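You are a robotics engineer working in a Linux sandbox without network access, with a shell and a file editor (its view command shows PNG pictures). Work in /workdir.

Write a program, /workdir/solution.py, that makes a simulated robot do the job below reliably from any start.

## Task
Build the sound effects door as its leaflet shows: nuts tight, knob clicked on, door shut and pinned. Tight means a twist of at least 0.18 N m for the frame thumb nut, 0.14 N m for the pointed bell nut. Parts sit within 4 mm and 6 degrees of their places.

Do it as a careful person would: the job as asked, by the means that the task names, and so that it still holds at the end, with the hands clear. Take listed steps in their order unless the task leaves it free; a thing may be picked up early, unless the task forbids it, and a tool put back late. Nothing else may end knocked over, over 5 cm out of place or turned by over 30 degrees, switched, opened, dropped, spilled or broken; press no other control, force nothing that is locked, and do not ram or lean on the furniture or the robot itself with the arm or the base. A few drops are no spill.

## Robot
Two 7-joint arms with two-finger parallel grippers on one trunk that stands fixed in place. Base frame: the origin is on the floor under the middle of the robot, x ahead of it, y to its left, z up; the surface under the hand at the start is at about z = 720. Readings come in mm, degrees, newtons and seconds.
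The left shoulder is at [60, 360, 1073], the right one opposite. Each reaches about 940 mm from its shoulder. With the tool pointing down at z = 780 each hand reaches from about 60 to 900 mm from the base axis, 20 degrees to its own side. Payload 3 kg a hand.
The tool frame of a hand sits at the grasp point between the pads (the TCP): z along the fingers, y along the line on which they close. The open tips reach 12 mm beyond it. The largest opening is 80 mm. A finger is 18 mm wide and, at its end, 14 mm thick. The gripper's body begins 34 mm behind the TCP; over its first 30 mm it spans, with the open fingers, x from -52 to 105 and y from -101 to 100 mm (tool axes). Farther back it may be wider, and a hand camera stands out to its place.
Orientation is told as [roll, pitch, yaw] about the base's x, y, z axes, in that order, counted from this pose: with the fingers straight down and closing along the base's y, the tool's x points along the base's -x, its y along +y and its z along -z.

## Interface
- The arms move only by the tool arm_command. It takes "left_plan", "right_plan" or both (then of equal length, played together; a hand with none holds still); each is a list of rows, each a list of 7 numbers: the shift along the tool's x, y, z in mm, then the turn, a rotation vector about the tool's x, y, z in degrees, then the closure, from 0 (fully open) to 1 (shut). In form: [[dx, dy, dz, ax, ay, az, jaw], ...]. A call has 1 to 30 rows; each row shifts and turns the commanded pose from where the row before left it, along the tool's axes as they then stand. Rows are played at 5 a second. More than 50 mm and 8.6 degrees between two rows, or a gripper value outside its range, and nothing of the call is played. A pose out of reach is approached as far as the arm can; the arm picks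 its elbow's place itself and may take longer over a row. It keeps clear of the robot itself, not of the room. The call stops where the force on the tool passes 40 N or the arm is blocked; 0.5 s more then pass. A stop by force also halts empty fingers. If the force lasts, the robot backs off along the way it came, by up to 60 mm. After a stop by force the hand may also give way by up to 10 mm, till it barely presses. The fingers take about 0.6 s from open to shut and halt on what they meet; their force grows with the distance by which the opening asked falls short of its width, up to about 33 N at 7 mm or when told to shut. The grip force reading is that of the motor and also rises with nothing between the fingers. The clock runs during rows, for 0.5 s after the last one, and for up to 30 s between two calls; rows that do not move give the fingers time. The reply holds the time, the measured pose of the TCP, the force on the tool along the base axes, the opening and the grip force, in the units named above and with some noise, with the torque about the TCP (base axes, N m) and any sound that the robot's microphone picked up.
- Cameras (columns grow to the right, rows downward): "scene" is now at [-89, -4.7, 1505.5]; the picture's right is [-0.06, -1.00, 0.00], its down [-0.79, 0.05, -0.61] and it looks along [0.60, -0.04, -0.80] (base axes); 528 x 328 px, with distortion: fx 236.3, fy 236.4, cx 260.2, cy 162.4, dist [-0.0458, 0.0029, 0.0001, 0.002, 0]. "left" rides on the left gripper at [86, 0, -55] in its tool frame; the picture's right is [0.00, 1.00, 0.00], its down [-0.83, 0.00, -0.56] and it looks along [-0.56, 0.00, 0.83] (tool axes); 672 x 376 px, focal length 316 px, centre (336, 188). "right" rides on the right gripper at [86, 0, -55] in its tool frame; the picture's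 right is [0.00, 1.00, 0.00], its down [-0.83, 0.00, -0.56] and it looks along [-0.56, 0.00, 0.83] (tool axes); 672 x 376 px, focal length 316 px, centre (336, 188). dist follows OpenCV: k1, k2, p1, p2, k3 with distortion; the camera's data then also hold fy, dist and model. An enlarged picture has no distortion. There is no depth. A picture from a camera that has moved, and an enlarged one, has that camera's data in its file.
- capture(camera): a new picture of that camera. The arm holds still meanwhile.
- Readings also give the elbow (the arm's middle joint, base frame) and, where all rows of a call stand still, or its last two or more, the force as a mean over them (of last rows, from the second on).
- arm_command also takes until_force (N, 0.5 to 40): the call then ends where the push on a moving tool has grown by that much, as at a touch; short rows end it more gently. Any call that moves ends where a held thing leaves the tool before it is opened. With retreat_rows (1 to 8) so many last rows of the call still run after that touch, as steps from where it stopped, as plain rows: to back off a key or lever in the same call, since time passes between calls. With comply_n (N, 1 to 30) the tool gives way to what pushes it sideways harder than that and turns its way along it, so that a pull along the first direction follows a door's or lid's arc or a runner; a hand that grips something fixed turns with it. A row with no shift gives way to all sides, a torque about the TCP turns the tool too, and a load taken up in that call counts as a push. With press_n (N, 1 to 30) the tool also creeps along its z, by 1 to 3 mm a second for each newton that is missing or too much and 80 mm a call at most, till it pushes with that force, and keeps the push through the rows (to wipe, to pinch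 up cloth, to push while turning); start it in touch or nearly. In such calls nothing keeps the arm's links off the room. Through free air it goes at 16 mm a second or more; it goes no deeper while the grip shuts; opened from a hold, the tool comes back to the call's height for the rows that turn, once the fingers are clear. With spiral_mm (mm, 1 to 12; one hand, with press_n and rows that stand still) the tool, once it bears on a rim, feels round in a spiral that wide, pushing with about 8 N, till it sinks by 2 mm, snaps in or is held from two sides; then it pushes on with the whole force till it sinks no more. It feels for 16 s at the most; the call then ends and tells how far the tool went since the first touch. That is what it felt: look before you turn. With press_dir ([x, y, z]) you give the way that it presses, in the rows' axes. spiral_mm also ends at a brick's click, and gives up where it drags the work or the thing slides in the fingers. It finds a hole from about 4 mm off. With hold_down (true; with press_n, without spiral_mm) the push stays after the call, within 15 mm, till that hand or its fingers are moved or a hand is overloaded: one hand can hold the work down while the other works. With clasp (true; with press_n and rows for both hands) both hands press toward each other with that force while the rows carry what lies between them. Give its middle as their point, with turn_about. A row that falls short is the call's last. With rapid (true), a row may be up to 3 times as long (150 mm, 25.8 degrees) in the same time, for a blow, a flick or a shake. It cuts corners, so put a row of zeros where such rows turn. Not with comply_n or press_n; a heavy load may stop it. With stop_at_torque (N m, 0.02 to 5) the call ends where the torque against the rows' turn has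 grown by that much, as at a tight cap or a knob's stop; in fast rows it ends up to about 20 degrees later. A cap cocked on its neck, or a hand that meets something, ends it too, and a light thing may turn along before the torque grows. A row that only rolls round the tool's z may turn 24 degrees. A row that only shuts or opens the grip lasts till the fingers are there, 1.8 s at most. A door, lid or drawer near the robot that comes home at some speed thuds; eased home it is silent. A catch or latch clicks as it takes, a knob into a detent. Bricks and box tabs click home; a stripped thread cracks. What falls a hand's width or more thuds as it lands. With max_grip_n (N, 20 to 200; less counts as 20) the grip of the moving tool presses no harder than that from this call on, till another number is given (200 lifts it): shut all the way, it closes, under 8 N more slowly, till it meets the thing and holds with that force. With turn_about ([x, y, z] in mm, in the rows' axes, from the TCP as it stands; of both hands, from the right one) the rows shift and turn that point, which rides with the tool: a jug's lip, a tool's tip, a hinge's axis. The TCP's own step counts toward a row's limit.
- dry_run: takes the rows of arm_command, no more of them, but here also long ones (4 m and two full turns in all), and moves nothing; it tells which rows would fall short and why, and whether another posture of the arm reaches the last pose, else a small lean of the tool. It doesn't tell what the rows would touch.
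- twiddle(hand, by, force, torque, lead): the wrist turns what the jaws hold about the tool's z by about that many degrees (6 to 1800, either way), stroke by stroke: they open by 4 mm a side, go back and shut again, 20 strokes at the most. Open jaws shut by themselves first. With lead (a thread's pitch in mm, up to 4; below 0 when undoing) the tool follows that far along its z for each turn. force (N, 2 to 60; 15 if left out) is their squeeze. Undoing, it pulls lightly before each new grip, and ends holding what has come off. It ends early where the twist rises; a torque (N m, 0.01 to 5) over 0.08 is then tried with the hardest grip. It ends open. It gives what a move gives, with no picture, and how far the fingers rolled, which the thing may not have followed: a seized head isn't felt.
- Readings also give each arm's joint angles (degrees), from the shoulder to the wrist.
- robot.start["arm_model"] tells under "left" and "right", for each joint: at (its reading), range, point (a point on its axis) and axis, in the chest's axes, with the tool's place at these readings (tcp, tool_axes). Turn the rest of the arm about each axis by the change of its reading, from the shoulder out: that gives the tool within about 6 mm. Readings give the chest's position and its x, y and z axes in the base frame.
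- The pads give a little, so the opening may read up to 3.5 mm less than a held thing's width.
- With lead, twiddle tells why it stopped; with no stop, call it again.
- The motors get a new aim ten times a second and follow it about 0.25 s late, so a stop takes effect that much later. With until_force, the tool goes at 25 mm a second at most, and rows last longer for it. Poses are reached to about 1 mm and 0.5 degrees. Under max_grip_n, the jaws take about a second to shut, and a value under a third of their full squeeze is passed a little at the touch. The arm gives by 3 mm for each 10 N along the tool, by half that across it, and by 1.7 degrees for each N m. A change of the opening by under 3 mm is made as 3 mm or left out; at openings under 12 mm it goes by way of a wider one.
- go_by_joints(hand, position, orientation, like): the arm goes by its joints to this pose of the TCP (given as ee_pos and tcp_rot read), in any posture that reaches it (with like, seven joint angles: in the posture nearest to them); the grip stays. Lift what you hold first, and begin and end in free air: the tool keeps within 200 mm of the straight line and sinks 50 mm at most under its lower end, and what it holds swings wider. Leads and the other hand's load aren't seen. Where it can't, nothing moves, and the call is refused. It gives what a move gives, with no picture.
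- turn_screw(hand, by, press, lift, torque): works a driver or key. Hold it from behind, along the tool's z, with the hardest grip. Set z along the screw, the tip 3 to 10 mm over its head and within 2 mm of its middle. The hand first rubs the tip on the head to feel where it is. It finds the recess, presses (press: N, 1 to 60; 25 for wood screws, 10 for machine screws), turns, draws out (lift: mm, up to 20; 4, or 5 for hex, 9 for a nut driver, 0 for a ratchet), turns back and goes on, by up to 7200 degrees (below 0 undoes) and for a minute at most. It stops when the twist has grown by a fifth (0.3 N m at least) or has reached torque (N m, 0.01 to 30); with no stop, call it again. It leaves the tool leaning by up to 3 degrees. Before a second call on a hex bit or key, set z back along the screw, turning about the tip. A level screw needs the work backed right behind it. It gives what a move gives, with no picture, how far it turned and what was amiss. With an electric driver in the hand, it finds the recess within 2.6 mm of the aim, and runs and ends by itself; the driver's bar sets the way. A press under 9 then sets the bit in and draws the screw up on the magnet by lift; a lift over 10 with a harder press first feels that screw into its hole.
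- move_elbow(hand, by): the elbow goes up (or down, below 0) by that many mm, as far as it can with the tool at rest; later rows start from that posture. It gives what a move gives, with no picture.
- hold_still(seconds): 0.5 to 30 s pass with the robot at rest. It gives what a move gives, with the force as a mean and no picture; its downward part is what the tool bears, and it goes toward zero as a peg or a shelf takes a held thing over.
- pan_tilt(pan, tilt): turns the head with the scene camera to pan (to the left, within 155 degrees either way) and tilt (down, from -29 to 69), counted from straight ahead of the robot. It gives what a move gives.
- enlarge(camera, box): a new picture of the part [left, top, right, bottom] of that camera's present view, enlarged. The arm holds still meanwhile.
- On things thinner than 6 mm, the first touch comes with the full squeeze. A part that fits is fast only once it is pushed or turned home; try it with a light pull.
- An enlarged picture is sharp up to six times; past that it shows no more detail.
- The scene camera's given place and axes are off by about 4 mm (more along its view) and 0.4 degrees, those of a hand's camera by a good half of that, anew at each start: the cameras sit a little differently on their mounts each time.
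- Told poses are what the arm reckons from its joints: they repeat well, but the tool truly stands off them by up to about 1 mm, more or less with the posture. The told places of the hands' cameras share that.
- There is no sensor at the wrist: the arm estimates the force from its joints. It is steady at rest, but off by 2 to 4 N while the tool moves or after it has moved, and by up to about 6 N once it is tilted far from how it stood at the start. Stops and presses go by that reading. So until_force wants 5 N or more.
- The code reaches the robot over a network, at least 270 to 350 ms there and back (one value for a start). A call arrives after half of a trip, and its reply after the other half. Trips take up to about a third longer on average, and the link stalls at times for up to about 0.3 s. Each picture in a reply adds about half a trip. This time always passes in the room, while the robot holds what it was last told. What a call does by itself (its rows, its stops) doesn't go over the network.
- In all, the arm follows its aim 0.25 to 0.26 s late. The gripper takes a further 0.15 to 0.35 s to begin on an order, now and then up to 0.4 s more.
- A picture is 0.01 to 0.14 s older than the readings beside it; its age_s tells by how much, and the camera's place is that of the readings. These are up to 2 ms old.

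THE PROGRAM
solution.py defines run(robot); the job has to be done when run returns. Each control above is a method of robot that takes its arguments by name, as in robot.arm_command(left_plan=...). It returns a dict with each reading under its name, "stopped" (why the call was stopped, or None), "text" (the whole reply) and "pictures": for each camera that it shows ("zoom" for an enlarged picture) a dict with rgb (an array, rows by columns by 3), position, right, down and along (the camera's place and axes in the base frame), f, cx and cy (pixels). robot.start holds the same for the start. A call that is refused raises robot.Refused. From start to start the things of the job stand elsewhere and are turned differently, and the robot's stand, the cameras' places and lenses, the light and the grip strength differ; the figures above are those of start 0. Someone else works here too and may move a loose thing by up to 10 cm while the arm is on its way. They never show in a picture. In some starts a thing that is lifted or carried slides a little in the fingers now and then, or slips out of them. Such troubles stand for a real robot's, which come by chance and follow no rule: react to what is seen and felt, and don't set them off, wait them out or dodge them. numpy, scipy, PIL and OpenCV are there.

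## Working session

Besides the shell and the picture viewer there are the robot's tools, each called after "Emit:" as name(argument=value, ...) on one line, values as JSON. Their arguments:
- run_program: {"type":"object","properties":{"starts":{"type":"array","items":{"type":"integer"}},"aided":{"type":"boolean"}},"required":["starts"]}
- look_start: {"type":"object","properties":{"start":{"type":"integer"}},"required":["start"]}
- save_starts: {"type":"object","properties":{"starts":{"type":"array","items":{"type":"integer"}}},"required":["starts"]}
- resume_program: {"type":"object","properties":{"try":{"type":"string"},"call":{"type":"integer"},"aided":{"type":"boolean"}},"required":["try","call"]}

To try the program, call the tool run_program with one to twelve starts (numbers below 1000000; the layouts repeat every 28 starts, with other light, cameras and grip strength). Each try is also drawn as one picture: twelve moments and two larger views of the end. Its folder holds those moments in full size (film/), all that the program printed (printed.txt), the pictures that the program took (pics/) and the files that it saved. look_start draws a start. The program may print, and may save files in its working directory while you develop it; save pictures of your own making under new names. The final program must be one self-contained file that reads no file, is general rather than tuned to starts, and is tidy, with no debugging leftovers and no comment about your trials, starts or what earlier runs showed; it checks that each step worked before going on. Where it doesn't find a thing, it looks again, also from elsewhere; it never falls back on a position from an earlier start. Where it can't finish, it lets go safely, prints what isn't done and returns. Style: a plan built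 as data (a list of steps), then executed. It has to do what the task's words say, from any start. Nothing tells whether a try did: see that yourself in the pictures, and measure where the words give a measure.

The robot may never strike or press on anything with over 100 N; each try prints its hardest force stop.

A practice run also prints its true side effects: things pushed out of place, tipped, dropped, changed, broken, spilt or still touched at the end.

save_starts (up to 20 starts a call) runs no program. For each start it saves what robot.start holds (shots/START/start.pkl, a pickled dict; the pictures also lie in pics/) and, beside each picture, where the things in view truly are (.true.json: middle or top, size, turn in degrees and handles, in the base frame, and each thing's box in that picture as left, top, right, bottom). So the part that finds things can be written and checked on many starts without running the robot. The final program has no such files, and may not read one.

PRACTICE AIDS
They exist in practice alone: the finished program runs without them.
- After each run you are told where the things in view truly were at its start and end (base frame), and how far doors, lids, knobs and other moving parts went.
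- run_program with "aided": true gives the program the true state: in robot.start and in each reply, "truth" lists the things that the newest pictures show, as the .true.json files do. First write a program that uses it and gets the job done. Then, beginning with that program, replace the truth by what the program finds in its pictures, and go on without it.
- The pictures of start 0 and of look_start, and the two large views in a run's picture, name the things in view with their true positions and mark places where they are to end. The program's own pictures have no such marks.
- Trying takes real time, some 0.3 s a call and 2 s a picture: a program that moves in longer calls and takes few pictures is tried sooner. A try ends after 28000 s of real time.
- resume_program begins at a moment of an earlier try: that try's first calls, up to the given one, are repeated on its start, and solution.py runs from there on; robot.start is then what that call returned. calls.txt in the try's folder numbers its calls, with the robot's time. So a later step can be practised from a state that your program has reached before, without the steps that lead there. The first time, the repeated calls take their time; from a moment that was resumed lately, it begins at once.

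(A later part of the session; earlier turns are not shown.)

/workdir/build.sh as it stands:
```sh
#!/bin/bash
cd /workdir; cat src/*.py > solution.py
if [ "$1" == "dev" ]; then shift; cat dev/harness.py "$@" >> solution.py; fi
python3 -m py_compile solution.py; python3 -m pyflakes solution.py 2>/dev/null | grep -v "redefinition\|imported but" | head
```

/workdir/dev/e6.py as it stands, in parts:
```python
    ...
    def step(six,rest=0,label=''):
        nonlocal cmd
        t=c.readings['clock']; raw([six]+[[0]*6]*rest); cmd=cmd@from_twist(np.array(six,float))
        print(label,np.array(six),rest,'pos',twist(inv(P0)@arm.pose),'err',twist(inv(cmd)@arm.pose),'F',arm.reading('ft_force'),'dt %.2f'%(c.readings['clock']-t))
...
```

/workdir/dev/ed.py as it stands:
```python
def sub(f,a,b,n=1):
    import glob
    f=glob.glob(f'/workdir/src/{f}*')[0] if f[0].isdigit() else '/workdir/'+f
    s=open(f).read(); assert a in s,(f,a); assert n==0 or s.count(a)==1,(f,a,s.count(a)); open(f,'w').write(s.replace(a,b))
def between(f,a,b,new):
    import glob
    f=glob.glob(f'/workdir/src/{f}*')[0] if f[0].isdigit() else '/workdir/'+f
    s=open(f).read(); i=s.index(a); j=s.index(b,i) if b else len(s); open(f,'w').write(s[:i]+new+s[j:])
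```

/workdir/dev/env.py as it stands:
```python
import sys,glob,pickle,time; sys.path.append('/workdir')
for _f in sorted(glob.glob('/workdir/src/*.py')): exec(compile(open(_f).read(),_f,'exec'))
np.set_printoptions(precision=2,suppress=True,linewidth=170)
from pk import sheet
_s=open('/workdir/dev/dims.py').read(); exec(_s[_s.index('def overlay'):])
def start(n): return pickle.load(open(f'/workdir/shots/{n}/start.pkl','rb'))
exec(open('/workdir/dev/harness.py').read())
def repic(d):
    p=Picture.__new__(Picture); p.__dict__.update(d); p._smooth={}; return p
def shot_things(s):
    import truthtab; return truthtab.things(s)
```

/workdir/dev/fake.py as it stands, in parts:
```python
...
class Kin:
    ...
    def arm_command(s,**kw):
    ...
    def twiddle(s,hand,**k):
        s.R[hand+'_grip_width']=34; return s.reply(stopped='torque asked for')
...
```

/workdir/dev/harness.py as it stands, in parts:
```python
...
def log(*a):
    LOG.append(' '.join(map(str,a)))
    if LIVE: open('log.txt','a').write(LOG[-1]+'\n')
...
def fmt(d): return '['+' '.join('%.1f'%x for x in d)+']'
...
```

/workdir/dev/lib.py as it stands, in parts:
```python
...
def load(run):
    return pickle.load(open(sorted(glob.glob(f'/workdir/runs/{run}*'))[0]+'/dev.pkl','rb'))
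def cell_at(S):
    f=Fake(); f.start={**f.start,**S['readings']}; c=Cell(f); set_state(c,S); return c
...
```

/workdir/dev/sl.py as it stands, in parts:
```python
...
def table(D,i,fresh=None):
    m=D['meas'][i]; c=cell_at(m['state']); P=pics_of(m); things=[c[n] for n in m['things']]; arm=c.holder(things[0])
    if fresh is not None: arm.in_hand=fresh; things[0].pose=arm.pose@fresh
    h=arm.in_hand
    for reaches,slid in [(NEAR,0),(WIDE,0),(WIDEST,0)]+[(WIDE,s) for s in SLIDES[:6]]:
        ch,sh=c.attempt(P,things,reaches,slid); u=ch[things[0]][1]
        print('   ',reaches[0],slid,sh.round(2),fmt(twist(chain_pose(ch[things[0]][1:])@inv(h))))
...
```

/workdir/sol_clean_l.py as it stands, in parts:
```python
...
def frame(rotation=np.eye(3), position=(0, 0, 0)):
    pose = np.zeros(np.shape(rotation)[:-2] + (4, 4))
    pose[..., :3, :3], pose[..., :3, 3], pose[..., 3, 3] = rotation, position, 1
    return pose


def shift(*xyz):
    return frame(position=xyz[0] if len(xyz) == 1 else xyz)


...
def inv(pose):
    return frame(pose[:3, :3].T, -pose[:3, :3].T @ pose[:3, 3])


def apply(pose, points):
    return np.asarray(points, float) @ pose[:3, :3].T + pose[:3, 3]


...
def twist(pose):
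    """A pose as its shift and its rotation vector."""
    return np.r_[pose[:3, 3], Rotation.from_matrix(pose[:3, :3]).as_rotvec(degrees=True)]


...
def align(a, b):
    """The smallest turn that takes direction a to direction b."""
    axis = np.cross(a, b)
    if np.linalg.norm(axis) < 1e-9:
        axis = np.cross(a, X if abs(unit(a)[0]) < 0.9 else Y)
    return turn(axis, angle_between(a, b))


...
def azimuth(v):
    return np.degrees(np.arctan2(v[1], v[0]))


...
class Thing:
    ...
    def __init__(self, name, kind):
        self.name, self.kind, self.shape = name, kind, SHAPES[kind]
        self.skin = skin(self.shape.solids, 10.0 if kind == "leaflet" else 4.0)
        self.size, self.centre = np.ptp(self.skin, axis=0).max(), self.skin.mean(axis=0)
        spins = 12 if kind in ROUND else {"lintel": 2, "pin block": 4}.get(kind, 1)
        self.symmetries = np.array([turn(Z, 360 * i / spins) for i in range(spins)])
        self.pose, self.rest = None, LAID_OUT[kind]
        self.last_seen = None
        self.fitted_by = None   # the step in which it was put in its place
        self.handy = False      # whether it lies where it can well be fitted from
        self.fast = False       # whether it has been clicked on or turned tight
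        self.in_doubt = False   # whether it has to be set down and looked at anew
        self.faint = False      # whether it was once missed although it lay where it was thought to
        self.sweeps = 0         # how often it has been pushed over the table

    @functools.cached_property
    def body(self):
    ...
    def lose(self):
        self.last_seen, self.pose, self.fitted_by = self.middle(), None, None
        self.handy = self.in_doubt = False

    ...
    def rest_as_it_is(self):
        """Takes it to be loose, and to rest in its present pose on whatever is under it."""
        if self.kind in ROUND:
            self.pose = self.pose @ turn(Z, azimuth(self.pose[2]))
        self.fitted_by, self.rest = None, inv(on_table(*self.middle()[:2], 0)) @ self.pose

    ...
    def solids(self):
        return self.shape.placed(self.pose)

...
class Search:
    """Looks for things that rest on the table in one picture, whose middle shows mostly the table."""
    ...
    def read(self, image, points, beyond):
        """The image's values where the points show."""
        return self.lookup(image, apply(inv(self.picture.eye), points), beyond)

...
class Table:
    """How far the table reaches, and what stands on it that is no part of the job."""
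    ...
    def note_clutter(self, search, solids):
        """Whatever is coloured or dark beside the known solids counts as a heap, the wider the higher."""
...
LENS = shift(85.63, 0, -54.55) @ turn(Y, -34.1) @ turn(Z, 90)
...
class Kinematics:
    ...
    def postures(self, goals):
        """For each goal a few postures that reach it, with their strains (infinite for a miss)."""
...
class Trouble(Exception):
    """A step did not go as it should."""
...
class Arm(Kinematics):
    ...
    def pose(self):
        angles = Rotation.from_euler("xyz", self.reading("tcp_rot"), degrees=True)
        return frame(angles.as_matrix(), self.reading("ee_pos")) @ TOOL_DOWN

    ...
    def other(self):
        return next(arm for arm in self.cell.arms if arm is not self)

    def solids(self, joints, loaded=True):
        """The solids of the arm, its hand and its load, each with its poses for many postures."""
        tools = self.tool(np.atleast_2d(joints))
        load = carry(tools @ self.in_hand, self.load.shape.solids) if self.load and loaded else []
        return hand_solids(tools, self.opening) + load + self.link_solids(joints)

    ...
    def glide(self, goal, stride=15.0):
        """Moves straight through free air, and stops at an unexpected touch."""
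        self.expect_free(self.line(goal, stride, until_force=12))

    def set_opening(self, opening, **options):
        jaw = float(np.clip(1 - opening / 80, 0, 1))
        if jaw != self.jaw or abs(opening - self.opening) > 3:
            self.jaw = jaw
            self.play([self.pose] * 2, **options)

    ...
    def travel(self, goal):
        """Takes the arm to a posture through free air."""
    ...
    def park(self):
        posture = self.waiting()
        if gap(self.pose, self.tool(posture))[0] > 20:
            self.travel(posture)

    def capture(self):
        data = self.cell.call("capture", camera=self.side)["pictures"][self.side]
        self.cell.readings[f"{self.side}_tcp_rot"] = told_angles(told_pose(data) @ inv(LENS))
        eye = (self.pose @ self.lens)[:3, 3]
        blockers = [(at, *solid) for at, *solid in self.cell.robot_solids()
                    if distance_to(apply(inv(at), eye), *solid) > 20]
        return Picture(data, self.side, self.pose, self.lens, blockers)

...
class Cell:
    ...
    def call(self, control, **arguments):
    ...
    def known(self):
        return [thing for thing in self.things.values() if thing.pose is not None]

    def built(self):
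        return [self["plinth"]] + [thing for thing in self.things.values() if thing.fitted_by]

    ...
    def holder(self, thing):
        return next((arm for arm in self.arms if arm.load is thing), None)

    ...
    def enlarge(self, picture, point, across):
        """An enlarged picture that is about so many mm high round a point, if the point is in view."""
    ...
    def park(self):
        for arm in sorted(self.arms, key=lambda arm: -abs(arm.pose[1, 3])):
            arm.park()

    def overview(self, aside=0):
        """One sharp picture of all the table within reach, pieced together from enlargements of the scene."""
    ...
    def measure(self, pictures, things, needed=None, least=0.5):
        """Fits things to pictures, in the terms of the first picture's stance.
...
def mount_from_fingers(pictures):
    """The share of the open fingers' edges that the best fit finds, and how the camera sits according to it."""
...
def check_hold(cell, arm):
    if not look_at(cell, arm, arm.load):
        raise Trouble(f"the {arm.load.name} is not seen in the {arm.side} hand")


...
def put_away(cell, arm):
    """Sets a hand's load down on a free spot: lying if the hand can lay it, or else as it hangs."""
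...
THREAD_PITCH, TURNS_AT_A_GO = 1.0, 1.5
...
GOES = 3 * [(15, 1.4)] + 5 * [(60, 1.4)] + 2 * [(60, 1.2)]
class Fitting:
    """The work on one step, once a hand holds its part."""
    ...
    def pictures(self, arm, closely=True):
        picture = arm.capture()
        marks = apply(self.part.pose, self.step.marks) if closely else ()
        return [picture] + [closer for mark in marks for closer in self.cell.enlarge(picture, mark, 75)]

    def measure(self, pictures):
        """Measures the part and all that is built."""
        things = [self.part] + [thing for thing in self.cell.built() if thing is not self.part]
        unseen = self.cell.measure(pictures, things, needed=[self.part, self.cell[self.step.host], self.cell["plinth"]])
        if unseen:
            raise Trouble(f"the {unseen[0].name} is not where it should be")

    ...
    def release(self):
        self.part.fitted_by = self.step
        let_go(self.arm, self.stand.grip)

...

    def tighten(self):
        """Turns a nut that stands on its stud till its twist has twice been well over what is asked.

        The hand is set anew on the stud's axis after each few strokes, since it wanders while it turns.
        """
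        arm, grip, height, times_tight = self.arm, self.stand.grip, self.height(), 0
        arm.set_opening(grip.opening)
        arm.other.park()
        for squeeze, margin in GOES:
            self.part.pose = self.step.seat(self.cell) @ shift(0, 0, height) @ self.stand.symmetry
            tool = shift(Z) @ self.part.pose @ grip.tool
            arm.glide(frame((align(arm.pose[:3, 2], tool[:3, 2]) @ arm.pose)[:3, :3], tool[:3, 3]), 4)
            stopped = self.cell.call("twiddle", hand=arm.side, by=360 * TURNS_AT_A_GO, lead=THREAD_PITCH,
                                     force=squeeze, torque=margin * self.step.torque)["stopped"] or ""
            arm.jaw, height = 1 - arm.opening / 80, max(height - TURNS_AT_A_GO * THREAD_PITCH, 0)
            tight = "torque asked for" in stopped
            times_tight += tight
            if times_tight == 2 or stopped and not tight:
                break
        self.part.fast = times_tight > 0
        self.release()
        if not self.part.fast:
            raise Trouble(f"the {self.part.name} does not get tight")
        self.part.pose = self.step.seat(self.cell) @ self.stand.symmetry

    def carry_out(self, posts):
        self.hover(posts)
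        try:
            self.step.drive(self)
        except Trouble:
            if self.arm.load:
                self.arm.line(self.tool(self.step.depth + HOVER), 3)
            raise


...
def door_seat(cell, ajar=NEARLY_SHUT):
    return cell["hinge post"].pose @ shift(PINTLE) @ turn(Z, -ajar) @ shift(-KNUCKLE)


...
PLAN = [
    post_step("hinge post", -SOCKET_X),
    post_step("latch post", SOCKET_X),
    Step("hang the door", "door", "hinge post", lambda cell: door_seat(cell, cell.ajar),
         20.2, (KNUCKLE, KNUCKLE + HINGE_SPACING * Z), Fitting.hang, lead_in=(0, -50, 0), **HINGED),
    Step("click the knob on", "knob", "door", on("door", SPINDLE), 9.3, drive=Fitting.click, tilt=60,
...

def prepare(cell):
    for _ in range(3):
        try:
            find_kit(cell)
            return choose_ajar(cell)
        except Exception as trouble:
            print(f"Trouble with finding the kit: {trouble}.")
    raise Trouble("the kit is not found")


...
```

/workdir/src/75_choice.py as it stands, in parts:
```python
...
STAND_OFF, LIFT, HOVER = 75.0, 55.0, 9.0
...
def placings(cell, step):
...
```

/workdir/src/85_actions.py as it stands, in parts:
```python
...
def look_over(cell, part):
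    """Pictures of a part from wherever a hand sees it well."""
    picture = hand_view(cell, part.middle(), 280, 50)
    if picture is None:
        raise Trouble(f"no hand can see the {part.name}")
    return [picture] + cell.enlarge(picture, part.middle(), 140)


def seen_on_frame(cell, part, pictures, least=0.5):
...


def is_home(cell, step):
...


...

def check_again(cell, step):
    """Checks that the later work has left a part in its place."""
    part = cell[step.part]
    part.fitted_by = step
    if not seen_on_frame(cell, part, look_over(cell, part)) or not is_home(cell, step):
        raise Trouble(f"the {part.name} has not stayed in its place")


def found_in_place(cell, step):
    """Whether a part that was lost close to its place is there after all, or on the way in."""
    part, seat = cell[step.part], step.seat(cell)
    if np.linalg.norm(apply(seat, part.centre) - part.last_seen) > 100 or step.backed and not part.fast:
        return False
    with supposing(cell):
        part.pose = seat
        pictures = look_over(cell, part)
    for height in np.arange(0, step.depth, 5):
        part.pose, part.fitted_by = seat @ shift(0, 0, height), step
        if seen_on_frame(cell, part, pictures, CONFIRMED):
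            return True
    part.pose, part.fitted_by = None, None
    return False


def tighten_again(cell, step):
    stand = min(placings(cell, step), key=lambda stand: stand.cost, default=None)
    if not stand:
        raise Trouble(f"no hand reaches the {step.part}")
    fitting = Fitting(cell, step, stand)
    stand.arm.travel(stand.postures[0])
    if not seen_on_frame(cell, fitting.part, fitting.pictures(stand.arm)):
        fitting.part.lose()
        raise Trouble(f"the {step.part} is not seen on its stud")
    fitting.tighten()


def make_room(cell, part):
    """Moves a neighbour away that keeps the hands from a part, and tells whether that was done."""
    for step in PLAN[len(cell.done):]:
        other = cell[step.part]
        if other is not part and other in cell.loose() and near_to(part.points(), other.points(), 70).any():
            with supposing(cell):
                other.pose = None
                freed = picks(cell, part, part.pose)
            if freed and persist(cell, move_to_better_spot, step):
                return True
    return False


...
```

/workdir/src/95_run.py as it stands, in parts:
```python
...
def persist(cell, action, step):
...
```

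```bash
cd /workdir; cat > solution.py <<'E'
import numpy as np
def run(robot):
    h='right'
    def st(tag,r=None):
        c=robot.capture(camera='scene')
        print(tag,[(t['name'][:9],t['yaw'],t['centre'],t.get('tilt')) for t in c['truth'] if 'bell' in t['name'] or 'plinth' in t['name']])
        if r: print('   ',{k:v for k,v in r.items() if k not in('pictures','truth','text') and not k.startswith(('left','chest','head','right_joint','right_elbow','right joints','stops','right_ft_torque'))})
    st('begin')
    for k in range(7):
        r=robot.twiddle(hand=h,by=-540,lead=-1,force=60 if k==0 else 15,torque=0.6); st('undo',r)
        if r['right_grip_width']<23: break
    r=robot.arm_command(right_plan=[[0,0,-3,0,0,0,1]]*12,until_force=10); st('lift',r)
E
```

```text
(no output)
```

Emit:
resume_program(try="040_start175", call=517, aided=true)

```text
start 175: the program ran to its end; ended at 1935 s after 13 calls; force stops 0; side effects: fx finial is still touched; picture: runs/072_start175/film.png
truly, at the start (base frame, mm): door plinth middle [610.0, 106.0, 740.0], turned -129.0 degrees; hinge post middle [712.0, 230.0, 741.0], turned -130.0 degrees; latch post middle [424.0, -43.0, 745.0], turned -139.0 degrees; small door middle [597.0, -156.0, 806.0], turned -118.0 degrees; lintel middle [481.0, -17.0, 746.0], turned -43.0 degrees; bell dome middle [837.0, 286.0, 729.0], turned -133.0 degrees; locking pin middle [719.0, -22.0, 727.0], turned -37.0 degrees; china door knob middle [527.0, 229.0, 733.0], turned 59.0 degrees; frame thumb nut middle [823.0, 102.0, 727.0], turned -120.0 degrees; frame thumb nut middle [443.0, 155.0, 727.0], turned -54.0 degrees; pointed bell nut middle [710.0, -91.0, 731.0], turned -38.0 degrees; slotted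 door rest middle [608.0, -160.0, 732.0], turned -118.0 degrees; door leaflet middle [897.0, -136.0, 853.0], turned -130.0 degrees; pin block middle [788.0, 46.0, 735.0], turned -135.0 degrees
truly, at the end (base frame, mm): door plinth middle [610.0, 106.0, 740.0], turned -129.0 degrees; hinge post middle [661.0, 154.0, 842.0], turned -129.0 degrees; latch post middle [573.0, 52.0, 842.0], turned -129.0 degrees; small door middle [606.0, 107.0, 842.0], turned -130.0 degrees; lintel middle [622.0, 97.0, 951.0], turned 51.0 degrees; bell dome middle [627.0, 99.0, 957.0], turned 177.0 degrees; locking pin middle [558.0, 63.0, 859.0], turned 54.0 degrees; china door knob middle [579.0, 92.0, 821.0], turned 50.0 degrees; frame thumb nut middle [578.0, 42.0, 950.0], turned -88.0 degrees; frame thumb nut middle [666.0, 150.0, 950.0], turned -7.0 degrees; pointed bell nut middle [623.0, 97.0, 1025.0], turned 68.0 degrees; pin block middle [788.0, 46.0, 735.0], turned -135.0 degrees; slotted door rest middle [608.0, -160.0, 732.0], turned -118.0 degrees; door leaflet middle [897.0, -136.0, 853.0], turned -130.0 degrees
129.0, [610.0, 106.0, 740.0], 0), ('bell dome', 177.0, [627.0, 100.0, 957.0], 2), ('pointed b', 108.0, [622.0, 97.0, 979.0], 0)]
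    {'stopped': None, 'clock': 1770.1, 'right_ee_pos': [622.0, 97.3, 984.4], 'right_tcp_rot': [0.9, -0.4, 108.6], 'right_ft_force': [-0.5, -0.3, -2.1], 'right_mean force': [-0.41, -0.27, -2.12], 'right_grip_width': 32.7, 'right_grip_force': 0.2, 'fingers rolled': -540.0, 'strokes': 5}
undo [('door plin', -129.0, [610.0, 106.0, 740.0], 0), ('bell dome', 177.0, [626.0, 100.0, 957.0], 2), ('pointed b', -72.0, [622.0, 97.0, 981.0], 0)]
    {'stopped': None, 'clock': 1820.7, 'right_ee_pos': [621.8, 97.0, 985.8], 'right_tcp_rot': [1.3, -0.3, 109.2], 'right_ft_force': [1.0, -0.8, -0.7], 'right_mean force': [1.04, -0.86, -0.81], 'right_grip_width': 33.0, 'right_grip_force': 0.1, 'fingers rolled': -540.0, 'strokes': 5}
undo [('door plin', -129.0, [610.0, 106.0, 740.0], 0), ('bell dome', 177.0, [627.0, 99.0, 957.0], 2), ('pointed b', 107.0, [622.0, 97.0, 982.0], 0)]
    {'stopped': None, 'clock': 1871.6, 'right_ee_pos': [622.2, 96.9, 987.1], 'right_tcp_rot': [1.6, -0.1, 109.5], 'right_ft_force': [0.2, -0.3, -1.1], 'right_mean force': [0.23, -0.33, -1.2], 'right_grip_width': 33.0, 'right_grip_force': 0.1, 'fingers rolled': -540.0, 'strokes': 5}
undo [('door plin', -129.0, [610.0, 106.0, 740.0], 0), ('bell dome', 177.0, [627.0, 99.0, 957.0], 2), ('pointed b', -72.0, [622.0, 97.0, 984.0], 0)]
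    {'stopped': None, 'clock': 1921.7, 'right_ee_pos': [622.2, 97.0, 988.9], 'right_tcp_rot': [1.9, -0.3, 109.5], 'right_ft_force': [0.6, -1.6, 1.0], 'right_mean force': [0.7, -1.61, 1.05], 'right_grip_width': 33.0, 'right_grip_force': 0.1, 'fingers rolled': -540.0, 'strokes': 5}
undo [('door plin', -129.0, [610.0, 106.0, 740.0], 0), ('bell dome', 177.0, [627.0, 99.0, 957.0], 2), ('pointed b', 68.0, [623.0, 97.0, 989.0], 1)]
    {'stopped': 'it has come off its thread and is still held', 'clock': 1931.1, 'right_ee_pos': [622.5, 96.6, 993.8], 'right_tcp_rot': [-1.6, -1.1, -110.5], 'right_ft_force': [-0.1, -0.1, 0.8], 'right_grip_width': 20.8, 'right_grip_force': 17.2, 'fingers rolled': -140.0, 'strokes': 2}
lift [('door plin', -129.0, [610.0, 106.0, 740.0], 0), ('bell dome', 177.0, [627.0, 99.0, 957.0], 2), ('pointed b', 68.0, [623.0, 97.0, 1025.0], 1)]
    {'stopped': None, 'clock': 1934.8, 'right_ee_pos': [622.9, 97.3, 1030.8], 'right_tcp_rot': [-1.7, -1.1, -110.5], 'right_ft_force': [0.3, -0.3, 0.9], 'right_grip_width': 20.8, 'right_grip_force': 25.3}
```

```bash
cd /workdir; cat > /tmp/e.py <<'E'
exec(open('/workdir/dev/ed.py').read())
between('80','    def tighten(self):','    def carry_out(','''    def twiddle(self, height, turns, squeeze, torque):
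        """Turns a nut that stands so high on its stud, and tells why that stopped early, if it did.

        The hand is first set anew on the stud's axis, since it wanders while it turns.
        """
        arm = self.arm
        self.part.pose = self.step.seat(self.cell) @ shift(0, 0, height) @ self.stand.symmetry
        tool = shift(Z) @ self.part.pose @ self.stand.grip.tool
        arm.glide(frame((align(arm.pose[:3, 2], tool[:3, 2]) @ arm.pose)[:3, :3], tool[:3, 3]), 4)
        reply = self.cell.call("twiddle", hand=arm.side, by=360 * turns, force=squeeze, torque=torque,
                               lead=THREAD_PITCH if turns > 0 else -THREAD_PITCH)
        arm.jaw = 1 - arm.opening / 80
        return reply["stopped"] or ""

    def tighten(self):
        """Turns a nut that stands on its stud till its twist has twice been well over what is asked."""
        height, times_tight = self.height(), 0
        self.arm.set_opening(self.stand.grip.opening)
        self.arm.other.park()
        for squeeze, margin in GOES:
            stopped = self.twiddle(height, TURNS_AT_A_GO, squeeze, margin * self.step.torque)
            height, tight = max(height - TURNS_AT_A_GO * THREAD_PITCH, 0), "torque asked for" in stopped
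            times_tight += tight
            if times_tight == 2 or stopped and not tight:
                break
        self.part.fast = times_tight > 0
        self.release()
        if not self.part.fast:
            raise Trouble(f"the {self.part.name} does not get tight")
        self.part.pose = self.step.seat(self.cell) @ self.stand.symmetry

    def unscrew(self):
        """Turns a nut off its stud and lifts it."""
        arm, height, self.part.fast = self.arm, max(self.height(), 0), False
        arm.set_opening(self.stand.grip.opening)
        arm.other.park()
        for squeeze in [60] + 6 * [15]:
            if "come off" in self.twiddle(height, -TURNS_AT_A_GO, squeeze, 4 * self.step.torque):
                arm.set_opening(0)
                arm.load, arm.grip, self.part.fitted_by = self.part, self.stand.grip, None
                arm.in_hand = inv(arm.grip.tool)
                arm.glide(shift(0, 0, LIFT) @ arm.pose, 4)
                return check_hold(self.cell, arm)
            height += TURNS_AT_A_GO * THREAD_PITCH
        self.release()
        raise Trouble(f"the {self.part.name} does not come off")

''')
between('85','def check_again(','def found_in_place(','''def check_again(cell, step):
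    """Checks that tightening the last nut has left the part under it in its place; else both are to be fitted anew."""
    part = cell[step.part]
    part.fitted_by = step
    if not seen_on_frame(cell, part, look_over(cell, part)):
        raise Trouble(f"the {part.name} is not seen in its place")
    if not is_home(cell, step):
        print(f"The {part.name} has not stayed in its place, and is fitted anew.")
        persist(cell, take_off, cell.done.pop())
        cell.done.pop()
        part.rest_as_it_is()
        return UNDONE


''')
between('85','def tighten_again(','def make_room(','''def over_nut(cell, step):
    """Brings a hand over a nut that is on its stud, and returns the work on it."""
    stand = min(placings(cell, step), key=lambda stand: stand.cost, default=None)
    if not stand:
        raise Trouble(f"no hand reaches the {step.part}")
    fitting = Fitting(cell, step, stand)
    stand.arm.other.park()
    stand.arm.travel(stand.postures[0])
    if not seen_on_frame(cell, fitting.part, fitting.pictures(stand.arm)):
        fitting.part.lose()
        raise Trouble(f"the {step.part} is not seen on its stud")
    return fitting


def take_off(cell, step):
    """Takes a nut off its stud and lays it on the table."""
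    nut = cell[step.part]
    if nut.fitted_by:
        over_nut(cell, step).unscrew()
    if cell.holder(nut):
        put_away(cell, cell.holder(nut))


''')
sub('85',"            tighten_again(cell, step)\n","            over_nut(cell, step).tighten()\n")
E
python3 /tmp/e.py; sed -n 1,8p src/85_actions.py; tail -n 18 src/95_run.py
```

```text
# ---------------------------------------------------------------- the actions of the plan


def bring_within_reach(cell, step):
    """Moves a part to a better spot now, if it can, where it could not be fitted well from where it lies."""
    part = cell[step.part]
            print(f"Trouble with clearing the hands: {trouble}.")


def run(robot):
    cell = Cell(robot)
    try:
        prepare(cell)
        for step in PLAN:
            for coming in 2 * PLAN[len(cell.done):]:
                if coming.drive and not cell[coming.part].handy:
                    persist(cell, bring_within_reach, coming)
            persist(cell, step.action, step)
            cell.done.append(step)
    except Trouble as trouble:
        print(f"Stopping: {trouble}.")
    stand_down(cell)
    left = [step.title for step in PLAN[len(cell.done):]]
    print(f"Not done: {'; '.join(left)}." if left else "The door is built, shut and pinned.")
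```

```bash
cd /workdir; cat > /tmp/e.py <<'E'
exec(open('/workdir/dev/ed.py').read())
between('85','def check_again(','def found_in_place(','''def check_again(cell, step):
    """Checks that a part has stayed in its place under its nut; if not, the work goes back to that part's step."""
    part = cell[step.part]
    part.fitted_by = step
    if not seen_on_frame(cell, part, look_over(cell, part)):
        raise Trouble(f"the {part.name} is not seen in its place")
    if is_home(cell, step):
        return
    if part.refits == 2:
        raise Trouble(f"the {part.name} does not stay in its place")
    print(f"The {part.name} has shifted under its nut and is fitted anew.")
    part.refits += 1
    first = [earlier.part for earlier in PLAN].index(step.part)
    persist(cell, take_off, PLAN[first + 1])
    del cell.done[first:]
    part.rest_as_it_is()


''')
sub('85','''    nut = cell[step.part]
    if nut.fitted_by:
        over_nut''','''    nut = cell[step.part]
    nut.handy = False
    del cell.done[PLAN.index(step):]
    if nut.fitted_by:
        over_nut''')
sub('30','''has been pushed over the table
''','''has been pushed over the table
        self.refits = 0         # how often it has had to come off again
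''')
sub('95','''        for step in PLAN:
            for coming in 2 * PLAN[len(cell.done):]:
                if coming.drive and not cell[coming.part].handy:
                    persist(cell, bring_within_reach, coming)
            persist(cell, step.action, step)
            cell.done.append(step)
''','''        while len(cell.done) < len(PLAN):
            take_next_step(cell)
''')
sub('95','''def prepare(cell):''','''def take_next_step(cell):
    """Sees to it that the parts to come stay within reach, and does a step; a check may set the work back instead."""
    count = len(cell.done)
    for coming in 2 * PLAN[count:]:
        if coming.drive and not cell[coming.part].handy:
            persist(cell, bring_within_reach, coming)
    persist(cell, PLAN[count].action, PLAN[count])
    if len(cell.done) == count:
        cell.done.append(PLAN[count])


def prepare(cell):''')
E
python3 /tmp/e.py
cat > dev/mk_built.py <<'E'
exec(open('/workdir/dev/lib.py').read())
A=pickle.load(open('dev/init_states.pkl','rb')); S=A[7]; c=cell_at(S)
P={n:c[n].pose.round(3).tolist() for n in('plinth','leaflet','pin block','door rest')}
print(c['plinth'].pose[:3,3],azimuth(c['plinth'].pose[:2,0]))
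open('dev/built.py','w').write('''
def prepare(cell):
    CELL.append(cell); a=cell.arms[1]; a.jaw=1-a.opening/80
    for n,T in %r.items(): cell[n].pose=np.array(T)
    for st in PLAN[:-1]:
        p=cell[st.part]; p.pose=st.seat(cell); p.fitted_by=p.fitted_by or st; p.handy=True; p.fast=bool(st.torque or st.backed); cell.done.append(st)
    cell['door'].pose=door_seat(cell,0)
    a.glide(a.pose@shift(0,0,-75),10)
    search=Search(cell.overview()); cell.table=Table(search)
    for arm in cell.arms:
        arm.other.park(); arm.set_opening(80); p=arm.capture()
        fingers=[q for side in(46,-46) for q in cell.enlarge(p,apply(arm.pose,(0,side,3)),30)]
        share,mount=mount_from_fingers(fingers); arm.lens=LENS@mount.pose; log('lens',share,fmt(twist(mount.pose)))
    cell.table.note_clutter(search,[s for t in cell.known() for s in t.solids()])
    cell.measure(look_over(cell,cell['plinth']),cell.built(),needed=[cell['plinth']])
'''%P)
E
OMP_NUM_THREADS=1 python3 dev/mk_built.py; ./build.sh dev dev/fromany.py dev/built.py; cat dev/fromany.py | cut -c1-200
```

```text
[609.6  106.41 759.96] -128.94128745139275

def _fill(robot):
    if 'scene' in robot.start.get('pictures',{}): return
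    s=robot.start; s['arm_model']={'left': {'at': [5.42, 8.51, 5.61, 116.34, -1.0, 55.18, 11.58], 'range': [[-164.0, 164.0], [-99.0, 99.0], [-164.0, 164.0], [6.0, 174.0], [-164.0, 164.0], [-33.0, 179.
    for k in('left','right'): s.update({a:b for a,b in robot.capture(camera=k).items() if a!='pictures'})
    s.update(robot.hold_still(seconds=0.5)); s.update(robot.capture(camera='scene')); s['head pan, tilt']=[PAN0,50]; s.setdefault('chest position',[0.0, 0.1, 1073.1])
PAN0=3.0
HOOKS.append(_fill)
```

```bash
cd /workdir && ls && cat build.sh && wc -l src/* && ls runs | tail -8 && cat dev/built.py dev/fromany.py
```

```text
__pycache__
build.sh
dev
dev.pkl
log.txt
mont.py
pics
pk.py
runs
shots
sol_clean_k.py
sol_clean_l.py
solution.py
src
src_bak_a
src_bak_b
src_bak_c
src_bak_d
src_bak_e
src_bak_f
src_bak_g
src_bak_h
src_bak_i
src_bak_j
src_bak_k
src_bak_l
start0
truthtab.py
v
#!/bin/bash
cd /workdir; cat src/*.py > solution.py
if [ "$1" == "dev" ]; then shift; cat dev/harness.py "$@" >> solution.py; fi
python3 -m py_compile solution.py; python3 -m pyflakes solution.py 2>/dev/null | grep -v "redefinition\|imported but" | head
    15 src/00_head.py
    79 src/10_geometry.py
   151 src/20_shapes.py
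   206 src/30_parts.py
    78 src/40_picture.py
   128 src/45_fit.py
   245 src/47_find.py
   197 src/50_kinematics.py
   132 src/55_grips.py
   264 src/60_arm.py
   170 src/70_cell.py
   388 src/75_choice.py
   291 src/77_survey.py
   319 src/80_skills.py
   177 src/85_actions.py
    75 src/90_plan.py
   100 src/95_run.py
  3015 total
068_start196
068_start197
068_start204
068_start205
069_start190
070_start190
071_start190
072_start175

def prepare(cell):
    CELL.append(cell); a=cell.arms[1]; a.jaw=1-a.opening/80
    for n,T in {'plinth': [[-0.629, 0.778, -0.0, 609.599], [-0.778, -0.629, 0.001, 106.415], [0.0, 0.001, 1.0, 759.957], [0.0, 0.0, 0.0, 1.0]], 'leaflet': [[-0.634, 0.774, -0.0, 902.621], [-0.774, -0.634, -0.004, -134.679], [-0.004, -0.002, 1.0, 720.002], [0.0, 0.0, 0.0, 1.0]], 'pin block': [[0.699, -0.715, -0.0, 788.85], [0.715, 0.699, 0.0, 46.511], [0.0, -0.0, 1.0, 719.995], [0.0, 0.0, 0.0, 1.0]], 'door rest': [[-0.468, 0.884, -0.0, 610.055], [-0.884, -0.468, 0.0, -160.866], [0.0, 0.0, 1.0, 720.004], [0.0, 0.0, 0.0, 1.0]]}.items(): cell[n].pose=np.array(T)
    for st in PLAN[:-1]:
        p=cell[st.part]; p.pose=st.seat(cell); p.fitted_by=p.fitted_by or st; p.handy=True; p.fast=bool(st.torque or st.backed); cell.done.append(st)
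    cell['door'].pose=door_seat(cell,0)
    a.glide(a.pose@shift(0,0,-75),10)
    search=Search(cell.overview()); cell.table=Table(search)
    for arm in cell.arms:
        arm.other.park(); arm.set_opening(80); p=arm.capture()
        fingers=[q for side in(46,-46) for q in cell.enlarge(p,apply(arm.pose,(0,side,3)),30)]
        share,mount=mount_from_fingers(fingers); arm.lens=LENS@mount.pose; log('lens',share,fmt(twist(mount.pose)))
    cell.table.note_clutter(search,[s for t in cell.known() for s in t.solids()])
    cell.measure(look_over(cell,cell['plinth']),cell.built(),needed=[cell['plinth']])

def _fill(robot):
    if 'scene' in robot.start.get('pictures',{}): return
    s=robot.start; s['arm_model']={'left': {'at': [5.42, 8.51, 5.61, 116.34, -1.0, 55.18, 11.58], 'range': [[-164.0, 164.0], [-99.0, 99.0], [-164.0, 164.0], [6.0, 174.0], [-164.0, 164.0], [-33.0, 179.0], [-209.0, 119.0]], 'point': [[60.0, 360.0, 0.0], [60.0, 360.0, 0.0], [106.5, 355.6, 312.5], [186.6, 339.9, 300.4], [542.0, 268.8, 148.9], [542.0, 268.8, 148.9], [628.2, 251.2, 41.9]], 'axis': [[0.0, 0.0, -1.0], [0.0944, 0.9955, 0.0], [-0.1473, 0.014, -0.989], [0.1902, 0.9816, -0.0145], [-0.8044, 0.1643, 0.5708], [0.2, 0.9798, -0.0002], [-0.0002, 0.0002, 1.0]], 'slides': [False, False, False, False, False, False, False], 'tcp': [628.2, 251.1, -58.1], 'tool_axes': [[-1.0, -0.0007, -0.0002], [-0.0007, 1.0, -0.0002], [0.0002, -0.0002, -1.0]]}, 'right': {'at': [10.19, -12.94, 7.18, 132.44, 1.82, 60.38, 16.3], 'range': [[-164.0, 164.0], [-99.0, 99.0], [-164.0, 164.0], [6.0, 174.0], [-164.0, 164.0], [-33.0, 179.0], [-209.0, 119.0]], 'point': [[60.0, -360.0, 0.0], [60.0, -360.0, 0.0], [-9.6, -372.5, 308.0], [67.1, -348.3, 326.3], [425.9, -240.7, 208.4], [425.9, -240.7, 208.4], [510.5, -216.0, 101.4]], 'axis':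 [[0.0, 0.0, 1.0], [-0.1769, 0.9842, 0.0], [-0.2204, -0.0396, 0.9746], [-0.2954, 0.955, -0.028], [0.8347, 0.2438, -0.4938], [-0.2805, 0.9599, -0.0003], [0.0006, -0.0002, -1.0]], 'slides': [False, False, False, False, False, False, False], 'tcp': [510.5, -216.0, 1.4], 'tool_axes': [[-1.0, 0.0002, -0.0006], [0.0002, 1.0, -0.0002], [0.0006, -0.0002, -1.0]]}}
    for k in('left','right'): s.update({a:b for a,b in robot.capture(camera=k).items() if a!='pictures'})
    s.update(robot.hold_still(seconds=0.5)); s.update(robot.capture(camera='scene')); s['head pan, tilt']=[PAN0,50]; s.setdefault('chest position',[0.0, 0.1, 1073.1])
PAN0=3.0
HOOKS.append(_fill)
```

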